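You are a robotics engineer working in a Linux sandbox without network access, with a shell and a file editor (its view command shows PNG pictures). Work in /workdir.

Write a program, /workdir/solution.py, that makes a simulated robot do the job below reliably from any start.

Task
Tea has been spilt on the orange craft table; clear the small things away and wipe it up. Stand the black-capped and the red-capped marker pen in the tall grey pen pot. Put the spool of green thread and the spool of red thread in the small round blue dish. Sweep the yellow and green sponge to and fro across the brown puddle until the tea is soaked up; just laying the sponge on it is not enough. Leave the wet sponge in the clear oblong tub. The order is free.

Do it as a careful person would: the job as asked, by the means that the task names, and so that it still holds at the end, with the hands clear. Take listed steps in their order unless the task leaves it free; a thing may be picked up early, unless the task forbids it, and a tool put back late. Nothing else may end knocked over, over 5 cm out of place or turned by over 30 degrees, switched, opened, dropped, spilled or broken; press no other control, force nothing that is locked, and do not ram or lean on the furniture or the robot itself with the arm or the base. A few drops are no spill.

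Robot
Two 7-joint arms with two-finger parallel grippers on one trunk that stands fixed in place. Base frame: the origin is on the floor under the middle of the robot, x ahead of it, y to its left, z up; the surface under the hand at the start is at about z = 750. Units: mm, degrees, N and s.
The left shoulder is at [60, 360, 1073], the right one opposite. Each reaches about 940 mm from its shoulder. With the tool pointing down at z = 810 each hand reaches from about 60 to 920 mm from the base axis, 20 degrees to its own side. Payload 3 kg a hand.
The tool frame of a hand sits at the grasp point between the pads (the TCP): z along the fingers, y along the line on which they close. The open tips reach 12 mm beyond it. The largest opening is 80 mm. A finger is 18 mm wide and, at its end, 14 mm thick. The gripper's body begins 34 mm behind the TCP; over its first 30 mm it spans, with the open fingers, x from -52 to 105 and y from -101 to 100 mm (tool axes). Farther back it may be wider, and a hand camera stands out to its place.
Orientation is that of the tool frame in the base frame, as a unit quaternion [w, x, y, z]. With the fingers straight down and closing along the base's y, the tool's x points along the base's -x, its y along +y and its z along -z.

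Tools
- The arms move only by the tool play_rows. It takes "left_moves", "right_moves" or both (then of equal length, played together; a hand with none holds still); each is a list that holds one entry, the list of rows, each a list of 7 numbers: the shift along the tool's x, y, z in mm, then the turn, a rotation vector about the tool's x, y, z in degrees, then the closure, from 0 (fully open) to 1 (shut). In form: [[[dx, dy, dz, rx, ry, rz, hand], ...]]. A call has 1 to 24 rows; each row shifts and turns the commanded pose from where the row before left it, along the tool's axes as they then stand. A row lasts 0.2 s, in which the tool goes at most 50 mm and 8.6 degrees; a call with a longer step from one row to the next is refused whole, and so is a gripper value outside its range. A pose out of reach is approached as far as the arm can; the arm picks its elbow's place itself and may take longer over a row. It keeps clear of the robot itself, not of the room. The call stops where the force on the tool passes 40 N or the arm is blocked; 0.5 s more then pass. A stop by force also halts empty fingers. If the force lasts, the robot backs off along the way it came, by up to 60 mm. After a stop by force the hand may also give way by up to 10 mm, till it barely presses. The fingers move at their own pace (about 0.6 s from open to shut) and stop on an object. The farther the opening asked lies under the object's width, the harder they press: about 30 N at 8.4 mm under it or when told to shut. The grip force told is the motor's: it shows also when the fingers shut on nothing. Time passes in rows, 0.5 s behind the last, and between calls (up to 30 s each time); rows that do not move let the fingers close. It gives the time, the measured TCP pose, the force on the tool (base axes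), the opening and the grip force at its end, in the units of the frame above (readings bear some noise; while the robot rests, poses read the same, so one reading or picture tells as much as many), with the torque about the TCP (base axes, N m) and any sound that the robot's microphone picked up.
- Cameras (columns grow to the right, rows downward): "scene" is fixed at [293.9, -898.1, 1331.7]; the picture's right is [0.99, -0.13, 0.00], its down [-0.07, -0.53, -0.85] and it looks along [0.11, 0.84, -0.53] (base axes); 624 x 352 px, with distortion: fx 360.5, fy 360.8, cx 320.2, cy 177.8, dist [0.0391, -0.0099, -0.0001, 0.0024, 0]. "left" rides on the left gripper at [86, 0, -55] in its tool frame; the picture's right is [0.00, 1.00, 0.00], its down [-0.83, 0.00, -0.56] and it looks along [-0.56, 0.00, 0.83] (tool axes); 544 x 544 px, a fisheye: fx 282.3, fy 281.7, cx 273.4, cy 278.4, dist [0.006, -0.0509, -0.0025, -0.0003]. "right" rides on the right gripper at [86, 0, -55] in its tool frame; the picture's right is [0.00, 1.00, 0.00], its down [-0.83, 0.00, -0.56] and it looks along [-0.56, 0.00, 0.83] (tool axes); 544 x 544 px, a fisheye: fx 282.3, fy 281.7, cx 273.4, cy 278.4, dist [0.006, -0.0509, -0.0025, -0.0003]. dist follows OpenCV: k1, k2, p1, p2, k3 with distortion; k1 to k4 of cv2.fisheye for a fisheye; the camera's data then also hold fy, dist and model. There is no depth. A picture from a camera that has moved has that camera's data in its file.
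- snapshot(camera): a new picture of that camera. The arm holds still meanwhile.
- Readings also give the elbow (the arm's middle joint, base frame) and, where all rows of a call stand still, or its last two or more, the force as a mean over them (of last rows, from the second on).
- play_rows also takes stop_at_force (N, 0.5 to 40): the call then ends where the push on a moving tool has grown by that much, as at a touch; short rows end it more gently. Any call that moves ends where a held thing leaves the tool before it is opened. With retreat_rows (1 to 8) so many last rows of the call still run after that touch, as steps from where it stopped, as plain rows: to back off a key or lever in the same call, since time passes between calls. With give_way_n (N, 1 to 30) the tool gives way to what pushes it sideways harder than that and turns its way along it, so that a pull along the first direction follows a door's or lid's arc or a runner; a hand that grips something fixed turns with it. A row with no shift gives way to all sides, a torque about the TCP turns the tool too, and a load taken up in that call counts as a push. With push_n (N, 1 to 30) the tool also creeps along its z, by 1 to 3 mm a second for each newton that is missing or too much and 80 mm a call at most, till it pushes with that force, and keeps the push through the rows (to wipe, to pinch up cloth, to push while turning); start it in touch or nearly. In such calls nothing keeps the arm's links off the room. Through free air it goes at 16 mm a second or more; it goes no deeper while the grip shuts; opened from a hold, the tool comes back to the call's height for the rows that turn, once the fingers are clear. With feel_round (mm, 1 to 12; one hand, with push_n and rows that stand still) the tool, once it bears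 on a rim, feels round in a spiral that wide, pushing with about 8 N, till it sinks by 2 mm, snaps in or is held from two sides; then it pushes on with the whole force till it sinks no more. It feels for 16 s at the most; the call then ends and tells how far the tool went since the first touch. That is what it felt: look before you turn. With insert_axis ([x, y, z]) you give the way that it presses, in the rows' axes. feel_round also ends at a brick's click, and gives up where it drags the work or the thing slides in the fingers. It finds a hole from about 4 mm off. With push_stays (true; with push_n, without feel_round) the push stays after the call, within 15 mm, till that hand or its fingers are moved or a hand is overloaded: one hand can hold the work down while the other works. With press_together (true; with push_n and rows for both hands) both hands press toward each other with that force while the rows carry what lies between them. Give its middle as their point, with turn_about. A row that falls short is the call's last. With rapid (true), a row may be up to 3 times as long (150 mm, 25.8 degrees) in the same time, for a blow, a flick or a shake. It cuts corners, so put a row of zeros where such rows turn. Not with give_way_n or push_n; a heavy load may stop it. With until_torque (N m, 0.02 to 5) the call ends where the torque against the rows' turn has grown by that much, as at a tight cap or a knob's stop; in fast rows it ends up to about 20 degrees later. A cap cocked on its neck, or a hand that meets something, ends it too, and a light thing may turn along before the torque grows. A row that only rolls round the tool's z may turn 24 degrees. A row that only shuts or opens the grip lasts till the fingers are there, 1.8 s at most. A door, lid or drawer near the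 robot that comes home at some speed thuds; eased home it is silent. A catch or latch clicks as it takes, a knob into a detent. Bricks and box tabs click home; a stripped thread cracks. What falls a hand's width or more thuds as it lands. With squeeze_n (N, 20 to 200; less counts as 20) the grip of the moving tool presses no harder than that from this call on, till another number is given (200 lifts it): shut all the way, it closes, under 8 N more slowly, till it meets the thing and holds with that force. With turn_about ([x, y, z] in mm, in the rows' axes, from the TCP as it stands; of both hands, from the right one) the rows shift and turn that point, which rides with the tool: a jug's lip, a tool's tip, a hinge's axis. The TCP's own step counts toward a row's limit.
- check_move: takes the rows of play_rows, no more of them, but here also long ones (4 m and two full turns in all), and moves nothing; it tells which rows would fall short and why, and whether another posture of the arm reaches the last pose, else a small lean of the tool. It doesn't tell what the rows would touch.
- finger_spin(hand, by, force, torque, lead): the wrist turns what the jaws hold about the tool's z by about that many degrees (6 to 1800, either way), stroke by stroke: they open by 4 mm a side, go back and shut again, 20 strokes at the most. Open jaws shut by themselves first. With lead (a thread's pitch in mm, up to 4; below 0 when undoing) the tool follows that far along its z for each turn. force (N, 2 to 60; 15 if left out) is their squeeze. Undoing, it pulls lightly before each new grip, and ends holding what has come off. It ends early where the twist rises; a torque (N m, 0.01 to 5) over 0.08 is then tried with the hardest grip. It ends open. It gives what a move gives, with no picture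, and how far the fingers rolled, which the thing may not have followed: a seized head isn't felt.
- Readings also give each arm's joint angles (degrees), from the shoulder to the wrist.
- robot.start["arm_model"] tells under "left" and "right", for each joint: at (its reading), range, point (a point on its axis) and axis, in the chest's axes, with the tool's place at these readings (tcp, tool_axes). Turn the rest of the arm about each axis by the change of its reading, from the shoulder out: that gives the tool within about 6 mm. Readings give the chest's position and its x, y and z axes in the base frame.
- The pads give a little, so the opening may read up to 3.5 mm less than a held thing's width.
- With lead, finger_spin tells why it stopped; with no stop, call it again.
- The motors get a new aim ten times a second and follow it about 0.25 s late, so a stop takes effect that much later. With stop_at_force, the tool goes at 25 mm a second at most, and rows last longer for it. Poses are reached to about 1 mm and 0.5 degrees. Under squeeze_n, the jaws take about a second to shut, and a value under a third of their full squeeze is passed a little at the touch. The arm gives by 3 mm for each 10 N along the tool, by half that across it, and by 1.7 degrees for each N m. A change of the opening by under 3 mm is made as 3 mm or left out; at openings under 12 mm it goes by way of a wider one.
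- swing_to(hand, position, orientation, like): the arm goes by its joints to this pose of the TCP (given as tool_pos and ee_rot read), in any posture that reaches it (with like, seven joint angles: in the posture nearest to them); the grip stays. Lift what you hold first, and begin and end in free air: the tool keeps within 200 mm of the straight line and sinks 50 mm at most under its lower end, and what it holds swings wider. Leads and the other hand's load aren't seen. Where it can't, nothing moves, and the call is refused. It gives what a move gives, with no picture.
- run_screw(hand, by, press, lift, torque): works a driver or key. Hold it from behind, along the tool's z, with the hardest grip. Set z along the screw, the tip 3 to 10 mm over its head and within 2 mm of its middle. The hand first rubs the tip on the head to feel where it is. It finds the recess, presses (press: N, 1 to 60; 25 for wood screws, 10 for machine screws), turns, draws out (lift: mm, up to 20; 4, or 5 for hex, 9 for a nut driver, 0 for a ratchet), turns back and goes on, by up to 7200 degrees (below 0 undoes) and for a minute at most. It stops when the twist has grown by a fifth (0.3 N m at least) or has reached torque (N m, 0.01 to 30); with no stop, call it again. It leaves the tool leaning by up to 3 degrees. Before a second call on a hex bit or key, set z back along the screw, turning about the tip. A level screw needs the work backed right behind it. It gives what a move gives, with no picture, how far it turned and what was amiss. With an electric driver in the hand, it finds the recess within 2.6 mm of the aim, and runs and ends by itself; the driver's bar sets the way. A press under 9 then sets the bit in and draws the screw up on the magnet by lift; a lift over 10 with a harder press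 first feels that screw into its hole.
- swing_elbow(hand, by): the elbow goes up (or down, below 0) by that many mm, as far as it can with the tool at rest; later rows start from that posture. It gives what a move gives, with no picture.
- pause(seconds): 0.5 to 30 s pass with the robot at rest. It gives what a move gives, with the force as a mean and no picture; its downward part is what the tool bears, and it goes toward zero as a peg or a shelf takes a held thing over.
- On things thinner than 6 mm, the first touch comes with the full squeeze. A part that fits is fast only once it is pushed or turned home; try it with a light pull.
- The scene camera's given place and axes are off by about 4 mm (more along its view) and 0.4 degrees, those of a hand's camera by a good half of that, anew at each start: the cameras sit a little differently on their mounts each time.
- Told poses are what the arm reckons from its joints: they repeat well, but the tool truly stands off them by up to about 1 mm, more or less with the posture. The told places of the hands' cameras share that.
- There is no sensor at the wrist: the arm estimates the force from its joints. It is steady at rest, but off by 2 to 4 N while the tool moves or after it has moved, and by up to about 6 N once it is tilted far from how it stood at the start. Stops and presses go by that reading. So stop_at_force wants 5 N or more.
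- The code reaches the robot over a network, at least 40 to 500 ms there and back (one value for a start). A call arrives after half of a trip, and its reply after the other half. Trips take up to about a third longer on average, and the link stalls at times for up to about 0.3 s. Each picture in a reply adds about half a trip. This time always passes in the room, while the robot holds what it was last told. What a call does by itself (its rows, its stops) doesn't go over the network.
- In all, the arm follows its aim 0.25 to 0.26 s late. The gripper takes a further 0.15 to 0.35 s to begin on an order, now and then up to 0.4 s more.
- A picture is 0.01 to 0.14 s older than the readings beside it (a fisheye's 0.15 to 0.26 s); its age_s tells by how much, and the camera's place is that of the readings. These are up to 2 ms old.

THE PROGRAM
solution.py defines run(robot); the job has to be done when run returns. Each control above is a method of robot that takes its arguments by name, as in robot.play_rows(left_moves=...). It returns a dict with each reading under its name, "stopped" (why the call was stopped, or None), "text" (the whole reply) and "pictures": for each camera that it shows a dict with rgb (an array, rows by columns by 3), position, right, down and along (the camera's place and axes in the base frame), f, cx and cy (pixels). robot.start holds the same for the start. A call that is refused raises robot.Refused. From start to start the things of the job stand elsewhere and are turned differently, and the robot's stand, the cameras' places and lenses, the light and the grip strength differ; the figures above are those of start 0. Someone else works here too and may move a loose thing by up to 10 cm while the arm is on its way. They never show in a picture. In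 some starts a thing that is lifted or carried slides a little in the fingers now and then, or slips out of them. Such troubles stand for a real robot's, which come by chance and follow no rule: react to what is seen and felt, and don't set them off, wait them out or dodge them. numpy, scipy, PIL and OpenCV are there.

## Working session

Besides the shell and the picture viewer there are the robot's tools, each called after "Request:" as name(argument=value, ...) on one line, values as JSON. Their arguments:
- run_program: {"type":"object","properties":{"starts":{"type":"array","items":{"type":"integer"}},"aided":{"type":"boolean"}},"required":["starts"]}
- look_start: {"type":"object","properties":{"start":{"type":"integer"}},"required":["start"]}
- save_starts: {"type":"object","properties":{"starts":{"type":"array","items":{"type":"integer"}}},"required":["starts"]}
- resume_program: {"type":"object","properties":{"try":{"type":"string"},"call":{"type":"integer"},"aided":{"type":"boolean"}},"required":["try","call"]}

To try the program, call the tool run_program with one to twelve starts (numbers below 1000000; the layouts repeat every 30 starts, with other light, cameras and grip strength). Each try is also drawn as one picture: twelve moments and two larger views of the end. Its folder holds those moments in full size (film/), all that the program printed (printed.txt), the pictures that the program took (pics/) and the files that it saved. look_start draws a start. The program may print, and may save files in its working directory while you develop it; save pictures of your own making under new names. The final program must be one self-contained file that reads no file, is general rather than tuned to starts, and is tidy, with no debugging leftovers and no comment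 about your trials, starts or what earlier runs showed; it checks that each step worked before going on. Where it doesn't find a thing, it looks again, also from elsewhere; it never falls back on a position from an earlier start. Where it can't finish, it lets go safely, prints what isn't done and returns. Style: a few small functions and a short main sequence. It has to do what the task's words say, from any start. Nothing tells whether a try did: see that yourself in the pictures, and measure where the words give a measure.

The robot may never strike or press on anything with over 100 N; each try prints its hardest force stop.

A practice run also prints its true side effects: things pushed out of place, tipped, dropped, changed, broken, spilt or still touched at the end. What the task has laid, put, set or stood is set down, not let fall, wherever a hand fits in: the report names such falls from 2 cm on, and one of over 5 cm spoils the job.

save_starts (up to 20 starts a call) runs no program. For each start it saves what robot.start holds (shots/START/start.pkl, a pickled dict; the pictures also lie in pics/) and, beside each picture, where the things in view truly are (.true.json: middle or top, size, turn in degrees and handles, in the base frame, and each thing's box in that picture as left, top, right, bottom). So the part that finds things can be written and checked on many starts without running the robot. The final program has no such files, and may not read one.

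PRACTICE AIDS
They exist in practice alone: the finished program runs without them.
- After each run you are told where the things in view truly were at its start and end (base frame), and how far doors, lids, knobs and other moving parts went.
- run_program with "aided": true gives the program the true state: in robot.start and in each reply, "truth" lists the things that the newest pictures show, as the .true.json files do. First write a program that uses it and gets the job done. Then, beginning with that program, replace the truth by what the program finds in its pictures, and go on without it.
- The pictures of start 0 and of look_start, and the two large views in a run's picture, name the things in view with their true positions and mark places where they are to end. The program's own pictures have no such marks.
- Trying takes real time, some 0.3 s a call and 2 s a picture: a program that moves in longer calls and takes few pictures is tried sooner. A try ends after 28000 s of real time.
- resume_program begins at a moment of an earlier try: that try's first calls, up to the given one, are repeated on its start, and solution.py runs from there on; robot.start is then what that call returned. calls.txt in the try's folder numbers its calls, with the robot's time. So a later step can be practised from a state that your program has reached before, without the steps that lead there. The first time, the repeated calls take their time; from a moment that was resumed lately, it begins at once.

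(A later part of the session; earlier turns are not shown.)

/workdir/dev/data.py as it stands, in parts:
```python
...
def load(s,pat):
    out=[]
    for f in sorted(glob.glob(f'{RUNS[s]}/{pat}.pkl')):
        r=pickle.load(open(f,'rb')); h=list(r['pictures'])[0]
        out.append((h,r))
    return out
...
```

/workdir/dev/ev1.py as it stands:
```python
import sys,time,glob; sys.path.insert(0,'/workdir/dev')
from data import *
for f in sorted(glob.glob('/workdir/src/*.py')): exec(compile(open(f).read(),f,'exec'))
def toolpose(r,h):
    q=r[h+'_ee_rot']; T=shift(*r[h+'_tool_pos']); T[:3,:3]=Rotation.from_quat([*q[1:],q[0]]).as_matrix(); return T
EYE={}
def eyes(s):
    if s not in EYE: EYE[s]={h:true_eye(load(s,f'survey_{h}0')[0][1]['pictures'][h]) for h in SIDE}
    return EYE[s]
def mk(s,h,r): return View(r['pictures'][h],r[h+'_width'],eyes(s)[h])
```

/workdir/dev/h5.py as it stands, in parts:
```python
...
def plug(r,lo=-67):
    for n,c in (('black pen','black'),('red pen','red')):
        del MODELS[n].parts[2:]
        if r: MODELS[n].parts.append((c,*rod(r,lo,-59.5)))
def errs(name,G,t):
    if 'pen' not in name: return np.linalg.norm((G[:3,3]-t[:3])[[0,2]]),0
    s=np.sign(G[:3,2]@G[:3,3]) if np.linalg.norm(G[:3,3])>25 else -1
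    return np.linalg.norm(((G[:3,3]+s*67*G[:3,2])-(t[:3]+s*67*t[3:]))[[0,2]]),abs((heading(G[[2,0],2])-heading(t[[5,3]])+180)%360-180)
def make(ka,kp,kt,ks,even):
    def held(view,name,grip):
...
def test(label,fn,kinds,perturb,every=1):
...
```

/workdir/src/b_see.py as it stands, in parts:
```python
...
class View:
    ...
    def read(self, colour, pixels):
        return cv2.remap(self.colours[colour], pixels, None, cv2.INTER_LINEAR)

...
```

```bash
cd /workdir; cat src/e_job.py; cat dev/h4.py dev/h5.py; cat dev/trace.py
```

```text
# ---------------------------------------------------------------- the job

def hovering(rise, low=-90, high=90):
    """How to hover over a pose: that much higher, with the tilt brought into a range from which the camera sees it."""
    def hover(pose):
        tilt = np.degrees(np.arcsin(-pose[2, 0]))
        return shift(z=rise) @ pose @ turn(y=tilt - np.clip(tilt, low, high))

    return hover


GRASPS = {"pen": pen_grasps, "spool": spool_grasps, "sponge": lambda sponge: sponge_grasps(sponge, 0, 32, 9)}
PLACES = {"pot": (pot_places, hovering(150, high=25)), "dish": (dish_places, hovering(75)),
          "tub": (tub_places, hovering(110, low=-5))}


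def pick(place, hand, name, grasps):
    """Come down round a thing, see that it is still there, grip it and lift it."""
    rig = place.rig
    place.park(OTHER[hand])
    rig.opening[hand] = 80
    option = place.approach(hand, name, grasps, hovering(100))
    aim, rig.opening[hand] = place.things[name], option.opening
    if not rig.move(hand, descent(rig.pose(hand), option), stop_at_force=10):
        place.give_up(option, f"the fingers met something at the {name}")
    place.glance(hand, name)
    if gap(aim, place.things[name]) > 9:
        place.give_up(option, f"the {name} is not between the fingers")
    rig.set_fingers(hand, GRIPS[kind(name)][0])
    if not rig.grips(hand, name):
        rig.set_fingers(hand, option.opening)
        place.give_up(option, f"the fingers missed the {name}")
    del place.things[name]
    rig.load[hand] = name, np.linalg.inv(option.pose) @ aim
    rig.lift(hand, 30)


def fetch(place, hand, name, grasps):
    """Pick a thing up with this hand or else the other, if need be brushing past its neighbours; gives that hand."""
    for leeway, taker in product((0, 8), (hand, OTHER[hand])):
        with suppress(OutOfReach):
            pick(place, taker, name, lambda pose: [option._replace(leeway=leeway) for option in grasps(pose)])
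            return taker
    raise Setback(f"neither hand can get at the {name}")


def let_down(place, hand, option, container=None):
    """Lower the held thing until it rests, let go and rise again."""
    rig, hover = place.rig, place.rig.pose(hand)
    name, over = rig.load[hand][0], raised(option.pose, hover[2, 3])
    if not is_near(hover, over, 15, 5):
        rig.move(hand, [over])
    if rig.move(hand, [over, shift(z=7) @ option.pose], stop_at_force=10):
        rig.move(hand, [option.pose], step=1.5, stop_at_force=6)
    if rig.pose(hand)[2, 3] > option.pose[2, 3] + 12:
        place.give_up(option, f"something is in the way of the {name}")
    if container and likeness([rig.look(hand)], container, place.things[container]) < 0.13:
        place.give_up(option, f"the {container} is no longer under the {name}")
    rig.load[hand] = None
    rig.set_fingers(hand, option.opening)
    rig.move(hand, [over, hover], step=25)


def set_aside(place, hand, takers):
    """Put the held thing on the table, so that these hands can take it well."""
    rig, obstacles = place.rig, place.obstacles()
    rig.look(hand)
    (name, grip), here = rig.load[hand], rig.pose(hand)

    def next_grasp(option):
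        grasp = next(GRASPS[kind(name)](option.pose @ grip))
        return sum(min(3 * (strain(taker, grasp.pose) + crowding(taker, grasp, None, obstacles)), 200) for taker in takers)

    spots = place.spots[np.linalg.norm(place.spots - shoulder(hand)[:2], axis=1) < 800]
    options = [option._replace(cost=option.cost + 0.1 * gap(here, option.pose))
               for option in table_places(rig.load[hand], spots, place.puddle, obstacles)]
    option, route = place.best_option(hand, options, hovering(45), obstacles, next_grasp)
    if not rig.move(hand, route):
        place.give_up(option, f"the way for the {name} was barred")
    let_down(place, hand, option)
    place.things[name] = option.pose @ grip


def empty_hands(place):
    for hand, load in place.rig.load.items():
        if load:
            set_aside(place, hand, [hand_for(place.things[HOME[load[0]]])])


def search(place, name):
    """Look for a thing from more and more places until it and its container are known."""
    for posts in (SURVEY, SECOND_SURVEY):
        if not (name in place.things and HOME[name] in place.things):
            place.survey(posts)
        if name not in place.things and HOME[name] in place.things:
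            place.inspect(hand_for(place.things[HOME[name]]), name)
    return name in place.things and HOME[name] in place.things


def put_away(place, name):
    """One go at getting a thing into its container, or at least into a hand that can set it down handier."""
    home, rig = HOME[name], place.rig
    hand, (places, hover) = hand_for(place.things[home]), PLACES[home]
    if fetch(place, hand, name, GRASPS[kind(name)]) == hand and can_stand(*rig.load[hand]):
        let_down(place, hand, place.approach(hand, home, lambda pose: places(rig.load[hand], pose), hover), home)
        place.inspect(hand, name)


def recover(place, setback):
    """Rise clear, set down what is held and look at the table again."""
    print("trying again:", setback)
    for hand in SIDE:
        if place.rig.pose(hand)[2, 3] < TABLE + 150:
            place.rig.lift(hand, 70)
    empty_hands(place)
    place.survey()


def persist(place, step, goes):
    """Repeat a step until it tells that it is through, recovering from each setback."""
    setback = None
    for _ in range(goes):
        try:
            if setback:
                recover(place, setback)
            setback = None
            if step():
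                return
        except Setback as trouble:
            setback = trouble


def stow(place, name):
    def step():
        empty_hands(place)
        if not search(place, name) or place.is_home(name):
            return True
        put_away(place, name)

    persist(place, step, 8)


def sweep_tea(place, hand, tea):
    """Sweep the held sponge to and fro, lane by lane, over the tea; tells whether this hand could get at any."""
    rig, obstacles = place.rig, place.obstacles()
    strokes = list(strokes_over(hand, rig.load[hand], tea, obstacles))
    wet, yaw = np.ones(len(tea), bool), None

    def worth(stroke):
        gain = np.sum((stroke.swept & wet) * (1 - stroke.off_middle / 250))
        return gain * (1 if stroke.yaw == yaw else 0.7) * (1 - angle_between(rig.pose(hand), stroke.start) / 1000)

    while strokes:
        stroke = strokes.pop(int(np.argmax([worth(stroke) for stroke in strokes])))
        if worth(stroke) < 0.012 * len(tea):
            break
        start, end = sorted([stroke.start, stroke.end], key=lambda pose: gap(pose, rig.pose(hand)))
        route = place.route(hand, shift(z=12) @ start, obstacles)
        if not rig.can_follow(hand, route + [start, end]):
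            continue
        if not (rig.move(hand, route) and rig.move(hand, [shift(z=6) @ start, start, start, end, start], step=15)):
            raise Setback("the sponge was held up")
        wet, yaw = wet & ~stroke.swept, stroke.yaw
    rig.lift(hand, 30)
    return not wet.all()


def wipe_up(place):
    """Wipe until no tea shows; tells whether that came about."""
    tea, hands = place.puddle, set(SIDE)

    def step():
        nonlocal tea
        empty_hands(place)
        if not search(place, "sponge"):
            return True
        reach = {hand: np.percentile(np.linalg.norm(tea - shoulder(hand)[:2], axis=1), 95) for hand in hands}
        hand = min(hands, key=lambda hand: max(reach[hand], 780) + SIDE[hand])
        tilt = -25 if reach[hand] > 790 else 0
        hand = fetch(place, hand, "sponge", lambda sponge: sponge_grasps(sponge, tilt))
        if not sweep_tea(place, hand, tea):
            hands.discard(hand)
        set_aside(place, hand, SIDE)
        tea = place.tea_left(hand)
        return not (len(tea) and hands)

    if len(tea):
        persist(place, step, 8)
    return len(place.puddle) and not len(tea)


def take_stock(place, posts=SURVEY):
    """Set down whatever is held, look the table over and leave both hands parked."""
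    def step():
        empty_hands(place)
        place.survey(posts)
        return True

    persist(place, step, 3)


def run(robot):
    place = Workplace(Rig(robot))
    take_stock(place)
    if not len(place.puddle):
        take_stock(place, SECOND_SURVEY)
    for name in ("black pen", "red pen", "green spool", "red spool"):
        stow(place, name)
    dry = wipe_up(place)
    stow(place, "sponge")
    take_stock(place)
    astray = [name for name in HOME if name in place.things and not place.is_home(name)]
    if astray:
        for name in astray:
            stow(place, name)
        take_stock(place)
    undone = [f"the {name} is not seen in the {HOME[name]}" for name in HOME if not place.is_home(name)]
    undone += [] if dry else ["the tea is not seen to be wiped up"]
    print("not done: " + "; ".join(undone) if undone else "done")
# dataset of in-hand looks: sequences per pick, with the nominal grip
import sys,re; sys.path.insert(0,'dev')
from lk import *
TN={'black pen':'marker pen','red pen':'marker pen','green spool':'thread spool','red spool':'thread spool'}
seqs=[]
for r in sorted(sum([glob.glob('/workdir/runs/'+a+'*') for a in sys.argv[1:]],[])):
    L=open(r+('/trace.txt' if glob.glob(r+'/trace.txt') else '/printed.txt')).read().split('\n'); cur=None
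    for i,l in enumerate(L):
        if 'PICK [' in l: cur=None
        m=re.search(r'held (\w+ \w+)(?:: \[(.*?)\] tilt(\S+) ->| NOT SEEN)',l)
        if not m: continue
        n=int(re.search(r'look (\d+)',L[i+1]).group(1)); d=pickle.load(open(f'{r}/look{n:03d}.pkl','rb')); name,g=d['load']
        if cur is None:
            if m.group(2):
                best=min((turn(y=s*(float(m.group(3))-upright_tilt(g)))@g for s in (1,-1)),key=lambda G:abs(upright_tilt(np.c_[G[:,:3],g[:,3]])-float(m.group(3))))
                best[:3,3]=[float(x) for x in m.group(2).split()]; g=best
            cur=dict(run=r[-12:],name=name,grip=g,looks=[]); seqs.append(cur)
        pic=d['picture']; cam=shift(*pic['position']); cam[:3,:3]=np.array([pic['right'],pic['down'],pic['along']]).T; tool=cam@np.linalg.inv(CAMERA_MOUNT)
        def axis(t):
            a=tool[:3,:3].T@(turn(z=t['yaw'])@turn(y=-t.get('tilt',0)))[:3,0]; b=tool[:3,:3].T@(turn(z=t['yaw'])@turn(y=t.get('tilt',0)))[:3,0]
            a=max((a,-a,b,-b),key=lambda v:v@cur['grip'][:3,2]); return a
        c=[np.r_[apply(np.linalg.inv(tool),np.array(t['centre'],float)),axis(t)] for t in d['truth'] or [] if t['name']==TN[name]]
        c=[x for x in c if abs(x[1])<5 and np.linalg.norm(x[:3]-cur['grip'][:3,3])<30]
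        if c: cur['looks'].append(dict(n=n,picture=pic,width=d['width'],eye=d['eye'],true=min(c,key=lambda x:abs(x[1])),old=d['load'][1],z=tool[2,3]))
seqs=[s for s in seqs if s['looks']]
pickle.dump(seqs,open('/tmp/held.pkl','wb')); print(len(seqs),sum(len(s['looks']) for s in seqs)); print([t for t in d['truth'] if 'pen' in t['name'] or 'spool' in t['name']][:1])
for s in seqs:
    e=[np.linalg.norm((l['true'][:3]-s['grip'][:3,3])[[0,2]]) for l in s['looks']]
    if max(e)>4: print(s['run'],s['name'],s['grip'][:3,3].round(),[(l['n'],l['true'].round(2).tolist()) for l in s['looks']][:1])
import sys,time; sys.path.insert(0,'dev')
from lk import *
seqs=pickle.load(open('/tmp/held.pkl','rb'))
def plug(r,lo=-67):
    for n,c in (('black pen','black'),('red pen','red')):
        del MODELS[n].parts[2:]
        if r: MODELS[n].parts.append((c,*rod(r,lo,-59.5)))
def errs(name,G,t):
    if 'pen' not in name: return np.linalg.norm((G[:3,3]-t[:3])[[0,2]]),0
    s=np.sign(G[:3,2]@G[:3,3]) if np.linalg.norm(G[:3,3])>25 else -1
    return np.linalg.norm(((G[:3,3]+s*67*G[:3,2])-(t[:3]+s*67*t[3:]))[[0,2]]),abs((heading(G[[2,0],2])-heading(t[[5,3]])+180)%360-180)
def make(ka,kp,kt,ks,even):
    def held(view,name,grip):
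        along=unit(grip[:3,2]*(1,0,1)); across=np.cross([0,1,0],along)
        def vary(a,p,t,s): return view.tool@shift(*a*along+p*across+(0,s,0))@turn(y=t)@grip
        def score(n):
            m=view.match(name,vary(*n))
            L=np.mean(m[:,0]/(m[:,1]+25)) if even else m[:,0].sum()/(m[:,1].sum()+25)
            return L-np.linalg.norm(np.multiply(n,(ka,kp,kt,ks)))
        n=np.array(max(product(range(-12,13,3),(0,),range(-24,25,3),(-0.8,0,0.8)),key=score),float)
        r=minimize(lambda n:-score(n),n,method='Nelder-Mead',options=dict(initial_simplex=n+np.vstack([np.zeros(4),np.diag([1.5,1.5,2,0.5])]),xatol=0.2,fatol=1e-3,maxfev=200)).x
        P=vary(*r)
        if not is_shown([view],name,P,0.3): return None
        return np.linalg.inv(view.tool)@vary(*r[:3],0)
    return held
def test(label,fn,kinds,perturb,every=1):
    rng=np.random.default_rng(1); E=[]; t0=time.time(); bad=[]; none=0
    for s in seqs[::every]:
        if kinds not in s['name']: continue
        l=s['looks'][0]; v=l.setdefault('view',None) or View(l['picture'],l['width'],l['eye']); l['view']=v
        g=s['grip']
        if perturb: g=shift(*rng.uniform(-8,8)*g[:3,2]+rng.uniform(-3,3)*np.cross([0,1,0],g[:3,2]))@turn(y=rng.uniform(-14,14))@g
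        G=fn(v,s['name'],g)
        if G is None: none+=1; G=g
        e=errs(s['name'],G,l['true']); E.append(e)
        if e[0]>7: bad.append('%s/%d:%.0f'%(s['run'][:3]+s['run'][-3:],l['n'],e[0]))
    E=np.array(E); print(label,'P' if perturb else '-','n%d none%d tip med %.1f p90 %.1f max %.1f | ang med %.1f p90 %.1f max %.1f | %.1fs'%(len(E),none,*np.percentile(E[:,0],(50,90,100)),*np.percentile(E[:,1],(50,90,100)),(time.time()-t0)/len(E)),bad[:6],flush=True)
if __name__=='__main__':
    test('prior',lambda v,n,g:g,'pen',0)
    test('old',held_pose,'pen',0)
    for p in (0,1): test('y',make(.002,.015,.002,.01,0),'pen',p)
    plug(7.5)
    for p in (0,1): test('y plug',make(.002,.015,.002,.01,0),'pen',p)
    for p in (0,1): test('y plug even',make(.002,.015,.002,.01,1),'pen',p)


# ================= development trace (not part of the program)
import pickle as _pk, time as _tm, functools as _ft
_TN={'pot':'pen pot','dish':'dish for yarn ends','tub':'plastic tub','sponge':'sponge','black pen':'marker pen','red pen':'marker pen','green spool':'thread spool','red spool':'thread spool'}
_S={'n':0,'pic':0,'truth':{}, 'depth':0,'cap':900}
class _Cap(BaseException): pass
import re as _re
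_F=open('trace.txt','w')
def _p(*a):
    l=' '.join(str(x) for x in a); _F.write('  '*_S['depth']+l+'\n'); _F.flush()
    if _re.match(r'STOPPED|SOUND|CAPPED|calls|tea|NOTE',l): print(_re.sub(r'STOPPED stopped in row \d+ |; the commanded pose.*| spots.*','',l),flush=True)
def _ps(pose):
    if pose is None: return 'None'
    s=lean_and_yaw(pose) if pose[2,2]<0.3 else None
    return '(%.0f,%.0f,%.0f)'%tuple(pose[:3,3])+(' lean(%.0f,%.0f) yaw%.0f'%tuple(s[3:]) if s is not None else '')
def _ts(pose): return '(%.1f,%.1f,%.1f) z[%.2f,%.2f,%.2f]'%(*pose[:3,3],*pose[:3,2])
class _Robot:
    def __init__(s,robot):
        s.r=robot; s.Refused=robot.Refused; s.start=robot.start
        if not all(h in s.start.get('pictures',{}) for h in SIDE):
            s.start=dict(robot.start); s.start.update(s.pause(seconds=0.5))
            s.start['pictures']={h:s.snapshot(camera=h)['pictures'][h] for h in SIDE}
    def __getattr__(s,name):
        def call(**kw):
            r=getattr(s.r,name)(**kw); _S['n']+=1
            if r.get('clock',0)>_S['cap']: raise _Cap()
            if name=='swing_elbow': _p('elbow',kw,r[kw['hand']+'_joint angles'],r['clock'])
            if name=='snapshot':
                _S['pic']+=1
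                _S['last']=dict(picture=r['pictures'][kw['camera']],hand=kw['camera'],truth=r.get('truth'))
                for t in r.get('truth') or []: _S['truth'].setdefault(t['name'],[]).append((_S['pic'],t))
            if name=='check_move' and 'fall short' in r['text']: _p('check:',r['text'][:230].replace('\n',' '))
            if r.get('stopped'): _p('STOPPED',r['stopped'])
            if name=='play_rows':
                m=[l for l in r['text'].split('\n') if 'sound' in l.lower() or 'heard' in l.lower()]
                if m: _p('SOUND',m)
            return r
        return call
def _wrap(owner,name,after=None,before=None):
    f=owner[name] if isinstance(owner,dict) else getattr(owner,name)
    @_ft.wraps(f)
    def g(*a,**k):
        if before: _p(before(*a,**k)); _S['depth']+=1
        try: r=f(*a,**k)
        except Setback as e:
            _p('!!',name,repr(e)); raise
        finally:
            if before: _S['depth']-=1
        if after:
            t=after(r,*a,**k)
            if t: _p(t)
        return r
    if isinstance(owner,dict): owner[name]=g
    else: setattr(owner,name,g)
def _mv(r,rig,hand,poses,*a,**k):
    st=rig.state; P=rig.pose(hand); w=wrist_at(hand,P); q=st[hand+'_joint angles']
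    return '#%d t%.0f %s move%s n%d -> %s err%.1f %s F%s w%.1f/%.1f q5-7 %s model b%.0f r%.0f sp%.0f'%(_S['n'],st['clock'],hand[0],k or '',len(poses),_ps(P),np.linalg.norm(P[:3,3]-poses[-1][:3,3]),'ok' if r else 'SHORT of '+_ps(poses[-1]),np.round(st[hand+'_ft_force']).astype(int),st[hand+'_width'],st[hand+'_finger_force'],np.round(q[4:]).astype(int),w.bend,w.roll,w.spare)
_wrap(Rig,'move',_mv)
_wrap(Rig,'set_fingers',lambda r,rig,hand,o:'#%d fingers %s -> w%.1f f%.1f'%(_S['n'],o,rig.state[hand+'_width'],rig.state[hand+'_finger_force']))
def _lk(r,rig,hand,*a,**k):
    d=_S['last']; d.update(width=rig.state[hand+'_width'],eye=rig.eyes[hand],load=rig.load[hand],things=dict(_S['place'].things),call=_S['n'])
    _pk.dump(d,open('look%03d.pkl'%_S['pic'],'wb'))
    x=''
    if rig.load[hand] and HOME[rig.load[hand][0]] in _S['place'].things:
        h=HOME[rig.load[hand][0]]; x='%s L%.2f'%(h,likeness([r],h,_S['place'].things[h]))
    return '#%d look %d %s %s'%(_S['n'],_S['pic'],hand,x)
_wrap(Rig,'look',_lk)
def _hp(r,view,name,grip):
    if r is None: return 'held %s NOT SEEN L%.2f'%(name,likeness([view],name,view.tool@grip))
    return 'held %s: %s tilt%.1f -> %s tilt%.1f L%.2f'%(name,grip[:3,3].round(1),upright_tilt(grip),r[:3,3].round(1),upright_tilt(r),likeness([view],name,view.tool@r))
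_wrap(globals(),'held_pose',_hp)
def _fd(r,place,views,name,*a,**k):
    if not r: return 'find %s: NONE'%name
    P=place.things[name]; e=''
    c=[t for n,t in _S['truth'].get(_TN[name],[]) if n>_S['pic']-len(views)]
    if c:
        t=min(c,key=lambda t:np.linalg.norm(np.array(t['centre'])[:2]-P[:2,3])); e='err %s'%(P[:3,3]-t['centre']).round(1)
    return 'find %s: %s L%.2f %s'%(name,_ts(P),likeness(nearest_views(views,P),name,P),e)
_wrap(Workplace,'find',_fd)
_wrap(Workplace,'best_option',lambda r,*a,**k:'option c%.0f %s op%d'%(r[0].cost,_ps(r[0].pose),r[0].opening))
for _n in ('find_puddle','find_stains'): _wrap(globals(),_n,lambda r,*a,**k:'tea %d spots %s'%(len(r),(r.min(0).round(),r.max(0).round()) if len(r) else ''))
for _n in ('survey','inspect','glance'): _wrap(Workplace,_n,before=lambda self,*a,_n=_n,**k:'%s %s'%(_n,[x for x in a if isinstance(x,str)]))
for _n in ('pick','let_down','set_aside','put_away','recover','sweep_tea','wipe_up'): _wrap(globals(),_n,before=lambda *a,_n=_n,**k:'%s %s  (call %d, cpu %.0f)'%(_n.upper(),[x for x in a if isinstance(x,str)],_S['n'],_tm.process_time()))
_init=Workplace.__init__
def _init2(self,*a,**k): _init(self,*a,**k); _S['place']=self
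Workplace.__init__=_init2
_run=run
def run(robot):
    try: _run(_Robot(robot))
    except _Cap: _p('CAPPED')
    _p('calls',_S['n'],'pictures',_S['pic'],'cpu %.0f'%_tm.process_time())
```

```bash
cd /workdir; export OMP_NUM_THREADS=1 OPENBLAS_NUM_THREADS=1; cat dev/lk.py; python - <<'E'
import sys; sys.path.insert(0,'dev')
from lk import *
seqs=pickle.load(open('/tmp/held.pkl','rb'))
print(len(seqs))
for s in seqs:
    if 'pen' not in s['name']: continue
    print(s['run'],s['name'],s['grip'][:3,3].round(),s['grip'][:3,2].round(2),[(l['n'],round(l['z']),l['true'].round(2).tolist()) for l in s['looks']][:2])
E
```

```text
import sys; sys.path.insert(0,'/workdir/dev')
from ev1 import *
from PIL import Image, ImageDraw
def rundir(r): return glob.glob(f'/workdir/runs/*{r}*')[0] if not r.startswith('/') else r
def look(r,n):
    d=pickle.load(open(f'{rundir(r)}/look{n:03d}.pkl','rb')); d['view']=View(d['picture'],d['width'],d['eye']); return d
def outline(im,view,name,pose,col,k=1,off=(0,0)):
    for c,*rings in MODELS[name].parts:
        px=view.pixels(apply(pose,np.vstack(rings)))
        h=cv2.convexHull((((px+0.5-off)*k-0.5)*16).astype(np.int32))
        cv2.polylines(im,[h],True,col,1,cv2.LINE_AA,4)
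if __name__=='__main__':
    r=sys.argv[1]; ns=list(map(int,sys.argv[2].split(','))); ims=[]
    cols=int(sys.argv[3]) if len(sys.argv)>3 else 3
    for n in ns:
        d=look(r,n); im=np.ascontiguousarray(d['picture']['rgb'].copy())
        if d['load'] and len(sys.argv)>4: outline(im,d['view'],d['load'][0],d['view'].tool@d['load'][1],(0,255,255))
        cv2.putText(im,str(n),(5,20),0,0.7,(255,255,0),2); ims.append(im)
    while len(ims)%cols: ims.append(0*ims[0])
    Image.fromarray(np.vstack([np.hstack(ims[i:i+cols]) for i in range(0,len(ims),cols)])).save('/workdir/view/m.png')
179
013_start102 black pen [31.  0. 36.] [-0.77  0.   -0.64] [(8, 1017, [29.38, -1.01, 35.09, -0.77, 0.01, -0.64]), (9, 868, [28.78, -1.11, 35.73, -0.77, 0.01, -0.64])]
013_start102 red pen [31.  0. 36.] [-0.77  0.   -0.64] [(12, 1018, [30.58, -1.55, 36.21, -0.76, 0.02, -0.64]), (13, 870, [30.94, -1.8, 36.32, -0.77, 0.01, -0.64])]
013_start103 black pen [32.  0. 16.] [-0.97  0.   -0.26] [(8, 796, [30.83, -0.68, 15.89, -0.97, -0.0, -0.25])]
013_start103 black pen [38.  0. 29.] [-0.88 -0.   -0.47] [(10, 1017, [37.55, -1.78, 27.94, -0.88, 0.02, -0.47]), (11, 868, [37.82, -1.7, 28.12, -0.88, 0.01, -0.47])]
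013_start103 red pen [31.  0. 36.] [-0.77 -0.   -0.64] [(14, 1017, [29.99, -1.9, 35.83, -0.76, 0.01, -0.64]), (15, 869, [29.85, -1.69, 36.54, -0.77, 0.01, -0.64])]
013_start104 black pen [31. -0. 36.] [-0.77  0.   -0.64] [(15, 1016, [27.99, -0.48, 36.89, -0.6, 0.0, -0.8]), (16, 867, [27.7, -0.41, 37.28, -0.68, 0.0, -0.74])]
013_start104 red pen [ 5.  0. 12.] [ 0.87 -0.    0.5 ] [(19, 797, [3.45, 0.7, 10.94, 0.88, -0.0, 0.47])]
013_start104 red pen [30.  0. 37.] [-0.77 -0.   -0.64] [(21, 1017, [28.87, 0.69, 36.73, -0.77, 0.01, -0.63]), (22, 868, [28.72, 0.69, 36.57, -0.78, 0.01, -0.63])]
013_start105 black pen [ 2.  0. 12.] [0.71 0.   0.71] [(8, 797, [1.44, 0.54, 12.13, 0.7, 0.0, 0.71])]
013_start105 black pen [30.  0. 37.] [-0.77 -0.   -0.64] [(10, 1018, [31.33, 0.3, 34.87, -0.76, 0.01, -0.65]), (11, 868, [31.53, 0.59, 34.86, -0.77, 0.01, -0.64])]
013_start105 red pen [10.  0.  5.] [1. 0. 0.] [(14, 793, [9.72, 0.52, 4.09, 1.0, -0.0, 0.02])]
013_start105 red pen [31.  0. 36.] [-0.77  0.   -0.64] [(16, 1018, [30.37, -1.99, 36.06, -0.77, 0.01, -0.64]), (17, 869, [30.81, -1.39, 36.38, -0.77, 0.01, -0.64])]
013_start107 black pen [36.  0. -3.] [-0.97  0.    0.26] [(15, 796, [35.54, -0.63, -2.59, -0.96, 0.02, 0.27])]
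013_start107 black pen [30.  0. 37.] [-0.77 -0.   -0.64] [(17, 1017, [30.02, -2.31, 34.94, -0.78, 0.01, -0.63]), (18, 868, [30.47, -1.56, 35.36, -0.78, 0.01, -0.63])]
013_start107 red pen [36. -0. 31.] [-0.88 -0.   -0.47] [(21, 1017, [36.18, -2.24, 31.08, -0.88, 0.01, -0.47]), (22, 870, [36.01, -2.19, 31.32, -0.88, 0.01, -0.47])]
013_start111 black pen [31.  0. 36.] [-0.77  0.   -0.64] [(8, 1017, [27.88, -1.57, 34.76, -0.77, 0.01, -0.63]), (9, 868, [27.67, -1.11, 34.81, -0.76, 0.01, -0.64])]
013_start111 red pen [32.  0. 16.] [-0.97 -0.   -0.26] [(19, 796, [32.13, -2.05, 16.78, -0.79, 0.0, 0.61])]
013_start111 red pen [30.  0. 37.] [-0.77  0.   -0.64] [(21, 1018, [28.26, -1.09, 37.53, -0.63, 0.0, -0.78]), (22, 869, [28.11, -1.48, 38.25, -0.74, 0.0, -0.67])]
013_start113 black pen [31.  0. 36.] [-0.77 -0.   -0.64] [(8, 1017, [30.29, -1.57, 35.14, -0.77, 0.01, -0.64]), (9, 868, [29.52, -1.94, 35.24, -0.77, 0.01, -0.64])]
013_start113 red pen [35. -0.  5.] [-1.  0.  0.] [(12, 794, [34.89, -0.33, 4.38, -1.0, 0.01, 0.0])]
013_start113 red pen [31.  0. 36.] [-0.77 -0.   -0.64] [(14, 1018, [29.37, -2.19, 34.33, -0.62, 0.0, -0.78]), (15, 867, [29.84, -2.52, 33.91, -0.76, 0.0, -0.65])]
013_start119 black pen [10. -0.  5.] [1. 0. 0.] [(8, 793, [9.87, 0.17, 4.48, 1.0, -0.01, -0.03])]
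013_start119 black pen [10.  0.  5.] [ 1. -0.  0.] [(10, 794, [8.83, -0.33, 6.08, 0.82, -0.01, -0.57])]
013_start119 black pen [10. -0.  5.] [ 1. -0.  0.] [(12, 794, [8.63, -0.29, 4.73, 0.78, -0.0, -0.63])]
013_start119 black pen [10.  0.  5.] [ 1. -0.  0.] [(14, 793, [9.12, 0.48, 4.48, 0.84, -0.0, -0.54])]
013_start119 black pen [10.  0.  5.] [ 1. -0.  0.] [(16, 793, [10.19, 0.31, 5.49, 0.8, -0.01, -0.6])]
013_start119 black pen [10.  0.  5.] [1. 0. 0.] [(18, 794, [8.86, 0.17, 6.14, 0.79, -0.0, -0.61])]
013_start119 black pen [10. -0.  5.] [ 1.  0. -0.] [(20, 794, [10.91, -0.13, 6.06, 0.84, -0.01, -0.54])]
013_start119 black pen [10.  0.  6.] [1. 0. 0.] [(22, 795, [9.88, -0.15, 6.55, 0.79, -0.0, -0.61])]
013_start119 red pen [32.  0. 16.] [-0.97 -0.   -0.26] [(24, 796, [29.72, 0.29, 14.86, -0.97, 0.01, -0.24])]
013_start119 red pen [30.  0. 37.] [-0.77 -0.   -0.64] [(26, 1019, [28.99, -1.83, 36.14, -0.76, 0.02, -0.64]), (27, 868, [29.19, -1.8, 35.57, -0.76, 0.02, -0.64])]
015_start132 black pen [31.  0. 36.] [-0.77 -0.   -0.64] [(9, 1017, [28.36, -1.16, 36.06, -0.77, 0.03, -0.64]), (10, 867, [28.26, -1.37, 36.77, -0.76, 0.02, -0.65])]
015_start132 red pen [31.  0. 36.] [-0.77 -0.   -0.64] [(14, 1018, [29.48, -1.89, 36.22, -0.76, 0.02, -0.65]), (15, 870, [29.92, -1.26, 37.41, -0.76, 0.02, -0.65])]
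015_start133 black pen [32.  0. 16.] [-0.97 -0.   -0.26] [(9, 796, [29.86, 0.06, 15.53, -0.97, 0.02, -0.26])]
015_start133 black pen [30. -0. 37.] [-0.77  0.   -0.64] [(12, 1018, [29.26, 0.37, 37.19, -0.78, 0.01, -0.63]), (13, 868, [29.34, 0.25, 36.64, -0.77, 0.01, -0.64])]
015_start133 red pen [31. -0. 36.] [-0.77  0.   -0.64] [(25, 1018, [29.98, 0.18, 36.67, -0.75, 0.02, -0.66]), (26, 869, [29.8, -0.21, 36.98, -0.76, 0.01, -0.64])]
015_start134 black pen [31.  0. 36.] [-0.77  0.   -0.64] [(9, 1016, [29.56, -1.67, 35.65, -0.77, 0.01, -0.64]), (10, 867, [29.24, -1.71, 34.78, -0.77, 0.01, -0.64])]
015_start134 red pen [ 5.  0. 12.] [0.87 0.   0.5 ] [(14, 797, [4.56, 2.8, 11.91, 0.87, -0.01, 0.49])]
015_start134 red pen [31.  0. 36.] [-0.77 -0.   -0.64] [(17, 1019, [29.06, -2.15, 35.89, -0.77, 0.01, -0.64]), (18, 867, [28.36, -1.94, 35.92, -0.76, 0.01, -0.64])]
015_start135 black pen [ 2. -0. 12.] [ 0.71 -0.    0.71] [(9, 797, [2.0, 2.33, 12.83, 0.72, 0.0, 0.7])]
015_start135 black pen [30.  0. 37.] [-0.77 -0.   -0.64] [(12, 1018, [30.68, -1.98, 36.19, -0.77, -0.0, -0.64]), (13, 872, [30.83, -1.4, 36.48, -0.77, -0.0, -0.64])]
015_start135 red pen [10.  0.  5.] [ 1. -0. -0.] [(17, 794, [8.09, 1.67, 5.09, 1.0, -0.0, -0.02])]
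015_start135 red pen [30. -0. 37.] [-0.77  0.   -0.64] [(20, 1018, [29.98, -2.64, 36.4, -0.77, 0.02, -0.64]), (21, 869, [30.66, -1.65, 35.85, -0.77, 0.02, -0.64])]
015_start137 black pen [36.  0. -3.] [-0.97 -0.    0.26] [(9, 796, [35.1, -1.86, -2.29, -0.97, -0.0, 0.26])]
015_start137 black pen [30. -0. 37.] [-0.77 -0.   -0.64] [(12, 1017, [28.94, -1.43, 35.69, -0.77, 0.01, -0.64]), (13, 867, [29.09, -1.34, 36.17, -0.77, 0.01, -0.64])]
015_start137 red pen [36.  0. 31.] [-0.88 -0.   -0.47] [(17, 1017, [35.16, -1.5, 33.1, -0.88, 0.01, -0.47]), (18, 870, [35.52, -1.76, 32.9, -0.88, 0.01, -0.48])]
015_start149 black pen [10. -0.  5.] [1. 0. 0.] [(9, 794, [9.41, 2.24, 4.57, 1.0, -0.01, -0.02])]
015_start149 black pen [31.  0. 36.] [-0.77 -0.   -0.64] [(12, 1018, [29.77, -1.29, 36.55, -0.76, 0.02, -0.64]), (13, 868, [29.52, -1.65, 36.44, -0.76, 0.02, -0.64])]
015_start149 red pen [32.  0. 16.] [-0.97  0.   -0.26] [(17, 797, [32.68, -0.04, 16.46, -0.97, 0.01, -0.26])]
015_start149 red pen [30.  0. 37.] [-0.77 -0.   -0.64] [(20, 1018, [29.33, -0.2, 36.32, -0.77, -0.0, -0.64]), (21, 868, [29.31, 0.05, 36.03, -0.77, 0.0, -0.64])]
016_start150 black pen [ 8. -0.  9.] [0.97 0.   0.26] [(9, 796, [8.56, 1.46, 10.47, 0.97, -0.0, 0.26])]
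016_start150 black pen [31.  0. 36.] [-0.77 -0.   -0.64] [(12, 1016, [29.68, -1.51, 34.86, -0.77, 0.01, -0.64]), (13, 868, [29.83, -1.66, 34.61, -0.77, 0.01, -0.64])]
016_start150 red pen [38.  0. 29.] [-0.88  0.   -0.47] [(17, 1017, [37.76, -1.21, 28.68, -0.88, 0.01, -0.47]), (18, 869, [37.08, -1.68, 28.71, -0.88, 0.01, -0.47])]
016_start151 black pen [31.  0. 36.] [-0.77  0.   -0.64] [(9, 1017, [26.7, 0.53, 37.34, -0.79, 0.01, -0.62]), (10, 868, [26.28, 0.42, 39.08, -0.81, 0.01, -0.59])]
016_start151 red pen [38.  0. 29.] [-0.88  0.   -0.47] [(14, 1016, [33.44, -2.14, 35.05, -0.82, 0.01, -0.58]), (15, 870, [32.6, -1.41, 35.7, -0.82, 0.01, -0.57])]
016_start152 black pen [8. 0. 9.] [0.97 0.   0.26] [(9, 796, [8.86, 0.54, 9.49, 0.97, -0.0, 0.24])]
016_start152 black pen [31. -0. 36.] [-0.77 -0.   -0.64] [(12, 1018, [29.13, -1.34, 36.09, -0.76, 0.01, -0.65]), (13, 868, [29.41, -0.64, 37.15, -0.76, 0.01, -0.65])]
016_start152 red pen [10.  0.  5.] [ 1. -0. -0.] [(17, 794, [9.1, 1.56, 5.02, 1.0, 0.0, 0.03])]
016_start152 red pen [31. -0. 36.] [-0.77  0.   -0.64] [(20, 1017, [30.17, -1.64, 36.58, -0.77, 0.01, -0.64]), (21, 870, [30.57, -1.2, 37.3, -0.76, 0.01, -0.65])]
016_start153 black pen [31.  0. 36.] [-0.77 -0.   -0.64] [(17, 1016, [28.28, -1.57, 34.79, -0.76, 0.0, -0.65]), (18, 868, [28.08, -1.05, 34.63, -0.76, 0.0, -0.65])]
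016_start153 red pen [38.  0. 29.] [-0.88 -0.   -0.47] [(30, 1016, [35.11, -0.79, 28.62, -0.88, 0.01, -0.47]), (31, 1016, [35.07, -1.74, 28.06, -0.88, 0.01, -0.47])]
016_start154 black pen [31.  0. 36.] [-0.77  0.   -0.64] [(9, 1017, [29.39, -1.68, 35.32, -0.77, 0.01, -0.63]), (10, 867, [29.37, -2.1, 35.38, -0.77, 0.01, -0.64])]
016_start154 red pen [ 7.  0. 12.] [ 0.97 -0.    0.26] [(14, 799, [4.62, 1.23, 11.53, 0.97, -0.01, 0.24])]
016_start154 red pen [30. -0. 37.] [-0.77  0.   -0.64] [(17, 1018, [29.77, -2.29, 34.31, -0.76, 0.02, -0.65]), (18, 868, [29.54, -2.02, 34.4, -0.76, 0.02, -0.65])]
016_start155 black pen [31. -0. 36.] [-0.77 -0.   -0.64] [(9, 1016, [30.44, -1.16, 34.99, -0.75, 0.01, -0.66])]
016_start155 red pen [31.  0. 36.] [-0.77  0.   -0.64] [(26, 1017, [32.19, -0.85, 34.79, -0.72, 0.0, -0.7]), (27, 869, [31.53, -1.28, 34.59, -0.76, -0.0, -0.66])]
016_start164 black pen [31.  0. 36.] [-0.77  0.   -0.64] [(33, 1018, [27.75, -0.14, 39.67, -0.77, 0.01, -0.64]), (34, 870, [27.74, -0.07, 39.66, -0.77, 0.01, -0.63])]
016_start164 red pen [ 5.  0. 12.] [0.87 0.   0.5 ] [(38, 797, [4.01, 0.37, 11.89, 0.87, -0.01, 0.49])]
016_start164 red pen [31.  0. 36.] [-0.77 -0.   -0.64] [(41, 1019, [30.73, 0.54, 36.26, -0.77, 0.01, -0.64]), (42, 869, [30.69, 0.42, 36.29, -0.77, 0.01, -0.64])]
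018_start107 black pen [ 2.  0. 16.] [0.87 0.   0.5 ] [(9, 802, [1.56, 1.1, 15.91, 0.87, -0.01, 0.5]), (10, 802, [0.7, 1.2, 15.88, 0.86, -0.0, 0.51])]
018_start107 red pen [35.  0.  8.] [-1. -0. -0.] [(14, 796, [34.16, -1.48, 7.43, -1.0, -0.01, 0.02]), (15, 796, [33.85, -1.48, 7.42, -1.0, -0.0, -0.0])]
018_start107 black pen [31.  0. 37.] [-0.77 -0.   -0.64] [(19, 797, [29.76, -2.91, 35.57, -0.93, 0.0, -0.38]), (20, 797, [29.45, -2.94, 35.35, -0.53, 0.0, -0.85])]
018_start107 black pen [31.  0. 36.] [-0.77 -0.   -0.64] [(31, 797, [30.08, -1.57, 35.19, -0.93, -0.0, -0.38]), (32, 797, [30.88, -1.65, 34.94, -0.93, -0.01, -0.36])]
018_start153 black pen [35.  0.  5.] [-1.  0. -0.] [(9, 794, [32.05, -1.4, 5.34, -1.0, 0.02, 0.0]), (10, 794, [32.39, -0.57, 4.83, -1.0, 0.0, 0.01])]
018_start153 black pen [30.  0. 37.] [-0.77  0.   -0.64] [(22, 797, [29.5, -0.79, 35.03, -0.76, 0.01, -0.65]), (23, 797, [29.6, -0.74, 34.78, -0.77, 0.01, -0.64])]
018_start153 red pen [35.  0.  5.] [-1.  0. -0.] [(27, 794, [32.58, -1.67, 4.24, -0.96, 0.0, 0.29]), (28, 794, [31.93, -0.97, 3.74, -0.96, 0.0, 0.29])]
018_start153 black pen [31.  0. 36.] [-0.77  0.   -0.64] [(32, 796, [29.97, -0.37, 34.51, -0.77, 0.0, -0.64]), (33, 797, [29.49, -0.84, 35.01, -0.76, -0.0, -0.65])]
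018_start153 red pen [30. -0. 37.] [-0.77  0.   -0.64] [(37, 796, [30.47, -0.37, 33.53, -0.97, -0.0, 0.24]), (38, 796, [30.21, -0.04, 33.69, 0.07, 0.0, -1.0])]
018_start155 black pen [35.  0.  5.] [-1. -0.  0.] [(9, 794, [35.8, -1.56, 5.27, -1.0, 0.01, -0.0]), (10, 794, [35.62, -1.29, 5.1, -1.0, 0.01, -0.0])]
018_start155 red pen [35.  0.  5.] [-1. -0. -0.] [(14, 793, [35.72, -1.43, 4.36, -1.0, -0.01, 0.01]), (15, 794, [35.46, -0.74, 4.77, -1.0, -0.0, 0.01])]
018_start155 black pen [30.  0. 37.] [-0.77  0.   -0.64] [(19, 796, [30.94, -0.66, 35.56, -0.76, 0.0, -0.65]), (20, 797, [30.57, -0.24, 35.06, -0.76, 0.01, -0.65])]
018_start155 red pen [30.  0. 37.] [-0.77  0.   -0.64] [(24, 796, [32.6, -0.07, 36.32, -0.77, 0.03, -0.64]), (25, 796, [32.38, -0.2, 36.48, -0.76, 0.02, -0.64])]
019_start156 black pen [8. 0. 9.] [0.97 0.   0.26] [(9, 796, [8.67, 1.15, 9.56, 0.97, -0.01, 0.23])]
019_start156 black pen [31.  0. 36.] [-0.77  0.   -0.64] [(12, 1018, [30.06, -1.92, 34.52, -0.77, 0.01, -0.64]), (13, 868, [30.19, -0.79, 35.08, -0.77, 0.01, -0.64])]
019_start156 red pen [31.  0. 36.] [-0.77 -0.   -0.64] [(17, 1015, [30.13, -0.77, 34.97, -0.77, 0.01, -0.64]), (18, 868, [30.19, -1.2, 34.41, -0.77, 0.01, -0.64])]
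019_start157 black pen [ 5.  0. 12.] [ 0.87 -0.    0.5 ] [(9, 796, [5.59, -0.46, 11.06, 0.86, -0.0, 0.51])]
019_start157 black pen [ 4. -0. 12.] [ 0.87 -0.    0.5 ] [(12, 797, [4.52, 0.12, 11.59, 0.86, -0.01, 0.51])]
019_start157 black pen [ 4.  0. 12.] [0.87 0.   0.5 ] [(15, 796, [5.3, 0.1, 11.95, 0.87, -0.01, 0.49])]
019_start157 black pen [ 4.  0. 12.] [ 0.87 -0.    0.5 ] [(18, 797, [5.95, -0.25, 11.66, 0.87, -0.0, 0.49])]
019_start157 black pen [ 4. -0. 12.] [0.87 0.   0.5 ] [(21, 796, [5.77, -0.36, 11.98, 0.87, 0.0, 0.49])]
019_start157 black pen [ 4.  0. 12.] [0.87 0.   0.5 ] [(24, 796, [5.29, 0.06, 11.18, 0.87, -0.0, 0.49])]
019_start157 black pen [ 4.  0. 12.] [0.87 0.   0.5 ] [(27, 796, [6.0, -0.75, 12.04, 0.87, -0.01, 0.49])]
019_start157 black pen [ 4.  0. 12.] [0.87 0.   0.5 ] [(30, 797, [5.36, -0.24, 11.85, 0.87, -0.0, 0.49])]
019_start157 red pen [38.  0. 29.] [-0.88  0.   -0.47] [(33, 1020, [37.27, -1.52, 27.72, -0.89, 0.01, -0.46]), (34, 867, [37.47, -1.75, 27.68, -0.88, 0.01, -0.47])]
019_start157 black pen [20.  0. 44.] [-0.64  0.   -0.77] [(64, 1018, [18.43, -1.57, 42.3, -0.64, -0.02, -0.77]), (65, 1024, [17.45, -1.51, 43.14, -0.63, -0.02, -0.77])]
019_start157 black pen [31.  0. 36.] [-0.77  0.   -0.64] [(80, 1018, [29.89, -1.99, 35.33, -0.77, 0.02, -0.64]), (81, 1018, [30.46, -2.23, 35.7, -0.76, 0.01, -0.65])]
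019_start158 black pen [31.  0. 36.] [-0.77 -0.   -0.64] [(9, 1018, [30.98, -0.42, 35.76, -0.77, 0.02, -0.64]), (10, 869, [31.17, -0.0, 36.57, -0.76, 0.02, -0.64])]
019_start158 red pen [10. -0.  5.] [ 1. -0.  0.] [(14, 794, [10.1, 1.73, 4.97, 1.0, -0.01, -0.02])]
019_start158 red pen [31. -0. 36.] [-0.77 -0.   -0.64] [(17, 1017, [29.78, 0.09, 36.19, -0.75, 0.02, -0.66]), (18, 869, [30.23, -0.2, 35.86, -0.77, 0.02, -0.64])]
019_start159 black pen [31.  0. 36.] [-0.77  0.   -0.64] [(9, 1018, [29.6, -0.24, 34.63, -0.76, 0.01, -0.65]), (10, 868, [29.11, -0.01, 34.72, -0.77, 0.01, -0.64])]
019_start159 red pen [38.  0. 29.] [-0.88  0.   -0.47] [(14, 1016, [35.14, -0.22, 27.96, -0.88, 0.02, -0.47]), (15, 872, [35.48, 0.28, 28.98, -0.88, 0.01, -0.47])]
019_start160 black pen [31. -0. 36.] [-0.77  0.   -0.64] [(9, 1017, [29.71, -0.62, 35.18, -0.77, 0.01, -0.64]), (10, 868, [29.68, -0.3, 34.75, -0.78, 0.0, -0.63])]
019_start160 red pen [31.  0. 36.] [-0.77 -0.   -0.64] [(14, 1019, [30.32, -2.27, 35.77, -0.76, 0.02, -0.64]), (15, 869, [30.52, -2.45, 35.96, -0.76, 0.02, -0.65])]
019_start161 black pen [31.  0. 36.] [-0.77 -0.   -0.64] [(9, 1018, [27.4, -0.33, 36.7, -0.78, 0.01, -0.63]), (10, 868, [26.21, -0.55, 37.31, -0.79, 0.01, -0.62])]
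019_start161 red pen [31.  0. 36.] [-0.77  0.   -0.64] [(22, 1015, [29.46, -1.42, 36.28, -0.71, 0.01, -0.7]), (23, 870, [29.26, -0.91, 38.16, -0.74, -0.0, -0.67])]
019_start166 black pen [38.  0. 29.] [-0.88  0.   -0.47] [(9, 1018, [37.62, -1.8, 28.2, -0.88, 0.02, -0.47]), (10, 868, [36.42, -1.66, 28.24, -0.88, 0.01, -0.47])]
019_start166 red pen [38.  0. 29.] [-0.88 -0.   -0.47] [(14, 1017, [37.16, -0.86, 27.87, -0.88, 0.01, -0.47]), (15, 867, [36.39, -1.05, 27.73, -0.88, 0.01, -0.47])]
019_start168 black pen [31.  0. 36.] [-0.77 -0.   -0.64] [(9, 1018, [30.24, -1.84, 35.59, -0.77, 0.01, -0.64]), (10, 867, [29.87, -1.7, 35.95, -0.76, 0.01, -0.64])]
019_start168 red pen [31.  0. 36.] [-0.77  0.   -0.64] [(14, 1017, [30.63, -1.05, 35.57, -0.77, -0.01, -0.64]), (15, 1017, [30.01, -1.28, 35.07, -0.76, -0.0, -0.65])]
019_start168 red pen [30.  0. 37.] [-0.77  0.   -0.64] [(25, 1018, [31.55, -1.14, 36.11, -0.77, 0.01, -0.64]), (26, 869, [31.09, -1.7, 35.18, -0.76, 0.01, -0.64])]
019_start169 black pen [36.  0. 31.] [-0.88 -0.   -0.47] [(17, 1019, [34.06, 0.38, 30.26, -0.88, -0.01, -0.48]), (18, 868, [35.21, 0.19, 30.74, -0.89, -0.01, -0.46])]
019_start169 red pen [31.  0. 36.] [-0.77 -0.   -0.64] [(22, 1017, [31.86, 0.96, 36.22, -0.76, -0.01, -0.65]), (23, 877, [31.32, 0.31, 36.84, -0.77, -0.01, -0.63])]
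019_start169 red pen [31.  0. 36.] [-0.77  0.   -0.64] [(33, 1018, [30.15, -0.32, 35.38, -0.77, 0.01, -0.64]), (34, 869, [30.35, -0.83, 35.7, -0.76, 0.01, -0.65])]
```

```bash
cd /workdir; export OMP_NUM_THREADS=1 OPENBLAS_NUM_THREADS=1; python - <<'E'
import re
s=open('dev/h5.py').read()
s=s.replace("        l=s['looks'][0]; v=","        l=s['looks'][0]\n        if 'pen' in kinds and errs(s['name'],s['grip'],l['true'])[1]>9: continue\n        v=")
s=s[:s.index("if __name__")]
s+='''if __name__=='__main__':
    test('prior',lambda v,n,g:g,'pen',0)
    for p in (0,1): test('old',held_pose,'pen',p)
    for p in (0,1): test('y even',make(.002,.015,.002,.01,1),'pen',p)
    plug(7.5)
    for p in (0,1): test('y plug even',make(.002,.015,.002,.01,1),'pen',p)
    for p in (0,1): test('y plug even stiff',make(.004,.02,.004,.01,1),'pen',p)
'''
open('dev/h5.py','w').write(s)
E
timeout 560 python dev/h5.py
```

```text
prior - n98 none0 tip med 1.6 p90 2.9 max 16.2 | ang med 0.3 p90 1.1 max 7.2 | 0.1s ['016151/14:16']
old - n98 none0 tip med 4.1 p90 8.4 max 50.8 | ang med 1.5 p90 7.1 max 25.9 | 0.4s ['013103/8:25', '015134/14:16', '015135/9:8', '015135/12:18', '016154/14:9', '016164/38:16']
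old P n98 none0 tip med 4.1 p90 9.3 max 50.5 | ang med 2.7 p90 6.9 max 25.8 | 0.4s ['013103/8:24', '013105/8:10', '015134/14:10', '015135/9:9', '016150/9:9', '016152/9:9']
y even - n98 none0 tip med 4.0 p90 5.7 max 8.6 | ang med 1.7 p90 5.1 max 8.2 | 0.6s ['018153/9:8', '019157/24:8', '019157/30:9']
y even P n98 none0 tip med 3.7 p90 6.7 max 18.4 | ang med 1.9 p90 3.9 max 10.2 | 0.6s ['015134/17:10', '015137/9:18', '016150/9:8', '016151/9:12', '019156/9:10', '019157/9:14']
y plug even - n98 none0 tip med 2.6 p90 4.2 max 8.0 | ang med 0.8 p90 3.9 max 8.1 | 0.9s ['019157/24:8', '019161/22:8']
y plug even P n98 none0 tip med 2.9 p90 5.1 max 12.0 | ang med 1.2 p90 3.6 max 8.7 | 0.7s ['016150/9:9', '019156/9:10', '019157/9:12', '019157/24:8', '019161/22:8']
y plug even stiff - n98 none0 tip med 2.4 p90 3.9 max 7.7 | ang med 0.8 p90 3.4 max 6.0 | 0.9s ['019161/22:8']
y plug even stiff P n98 none0 tip med 2.9 p90 5.9 max 12.1 | ang med 1.2 p90 5.0 max 9.7 | 1.0s ['016150/9:8', '018107/9:10', '019156/9:10', '019157/9:10', '019157/24:8', '019161/22:8']
```

```bash
cd /workdir; export OMP_NUM_THREADS=1 OPENBLAS_NUM_THREADS=1; cat > dev/h6.py <<'E'
import sys; sys.path.insert(0,'dev')
from h5 import *
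test('prior',lambda v,n,g:g,'spool',0)
for p in (0,1): test('old',held_pose,'spool',p)
for p in (0,1): test('even',make(.003,.017,.003,.01,1),'spool',p)
for p in (0,1): test('even soft',make(.003,.008,.003,.01,1),'spool',p)
plug(7.5)
for p in (0,1): test('pen soft',make(.003,.008,.003,.01,1),'pen',p)
E
timeout 570 python dev/h6.py
```

```text
prior - n66 none0 tip med 0.9 p90 1.9 max 5.9 | ang med 0.0 p90 0.0 max 0.0 | 0.0s []
old - n66 none1 tip med 2.7 p90 5.0 max 8.2 | ang med 0.0 p90 0.0 max 0.0 | 0.6s ['015149/32:8', '019156/28:7']
old P n66 none0 tip med 3.0 p90 7.2 max 16.3 | ang med 0.0 p90 0.0 max 0.0 | 0.6s ['013119/30:11', '013119/35:8', '016155/31:9', '017153/9:7', '017164/27:11', '019156/28:16']
even - n66 none1 tip med 1.2 p90 2.1 max 5.9 | ang med 0.0 p90 0.0 max 0.0 | 0.8s []
even P n66 none1 tip med 2.1 p90 4.2 max 9.8 | ang med 0.0 p90 0.0 max 0.0 | 0.8s ['013119/35:8', '016155/31:10', '017164/27:8']
even soft - n66 none1 tip med 1.4 p90 2.4 max 5.9 | ang med 0.0 p90 0.0 max 0.0 | 0.8s []
even soft P n66 none1 tip med 2.1 p90 3.3 max 7.7 | ang med 0.0 p90 0.0 max 0.0 | 0.8s ['013119/35:7', '017164/27:8']
pen soft - n98 none0 tip med 2.4 p90 4.0 max 7.7 | ang med 0.7 p90 3.4 max 6.0 | 0.8s ['019161/22:8']
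pen soft P n98 none0 tip med 3.0 p90 6.2 max 12.4 | ang med 1.2 p90 4.2 max 9.6 | 0.5s ['016150/9:8', '018107/9:10', '019156/9:8', '019157/21:9', '019157/24:8', '019161/22:9']
```

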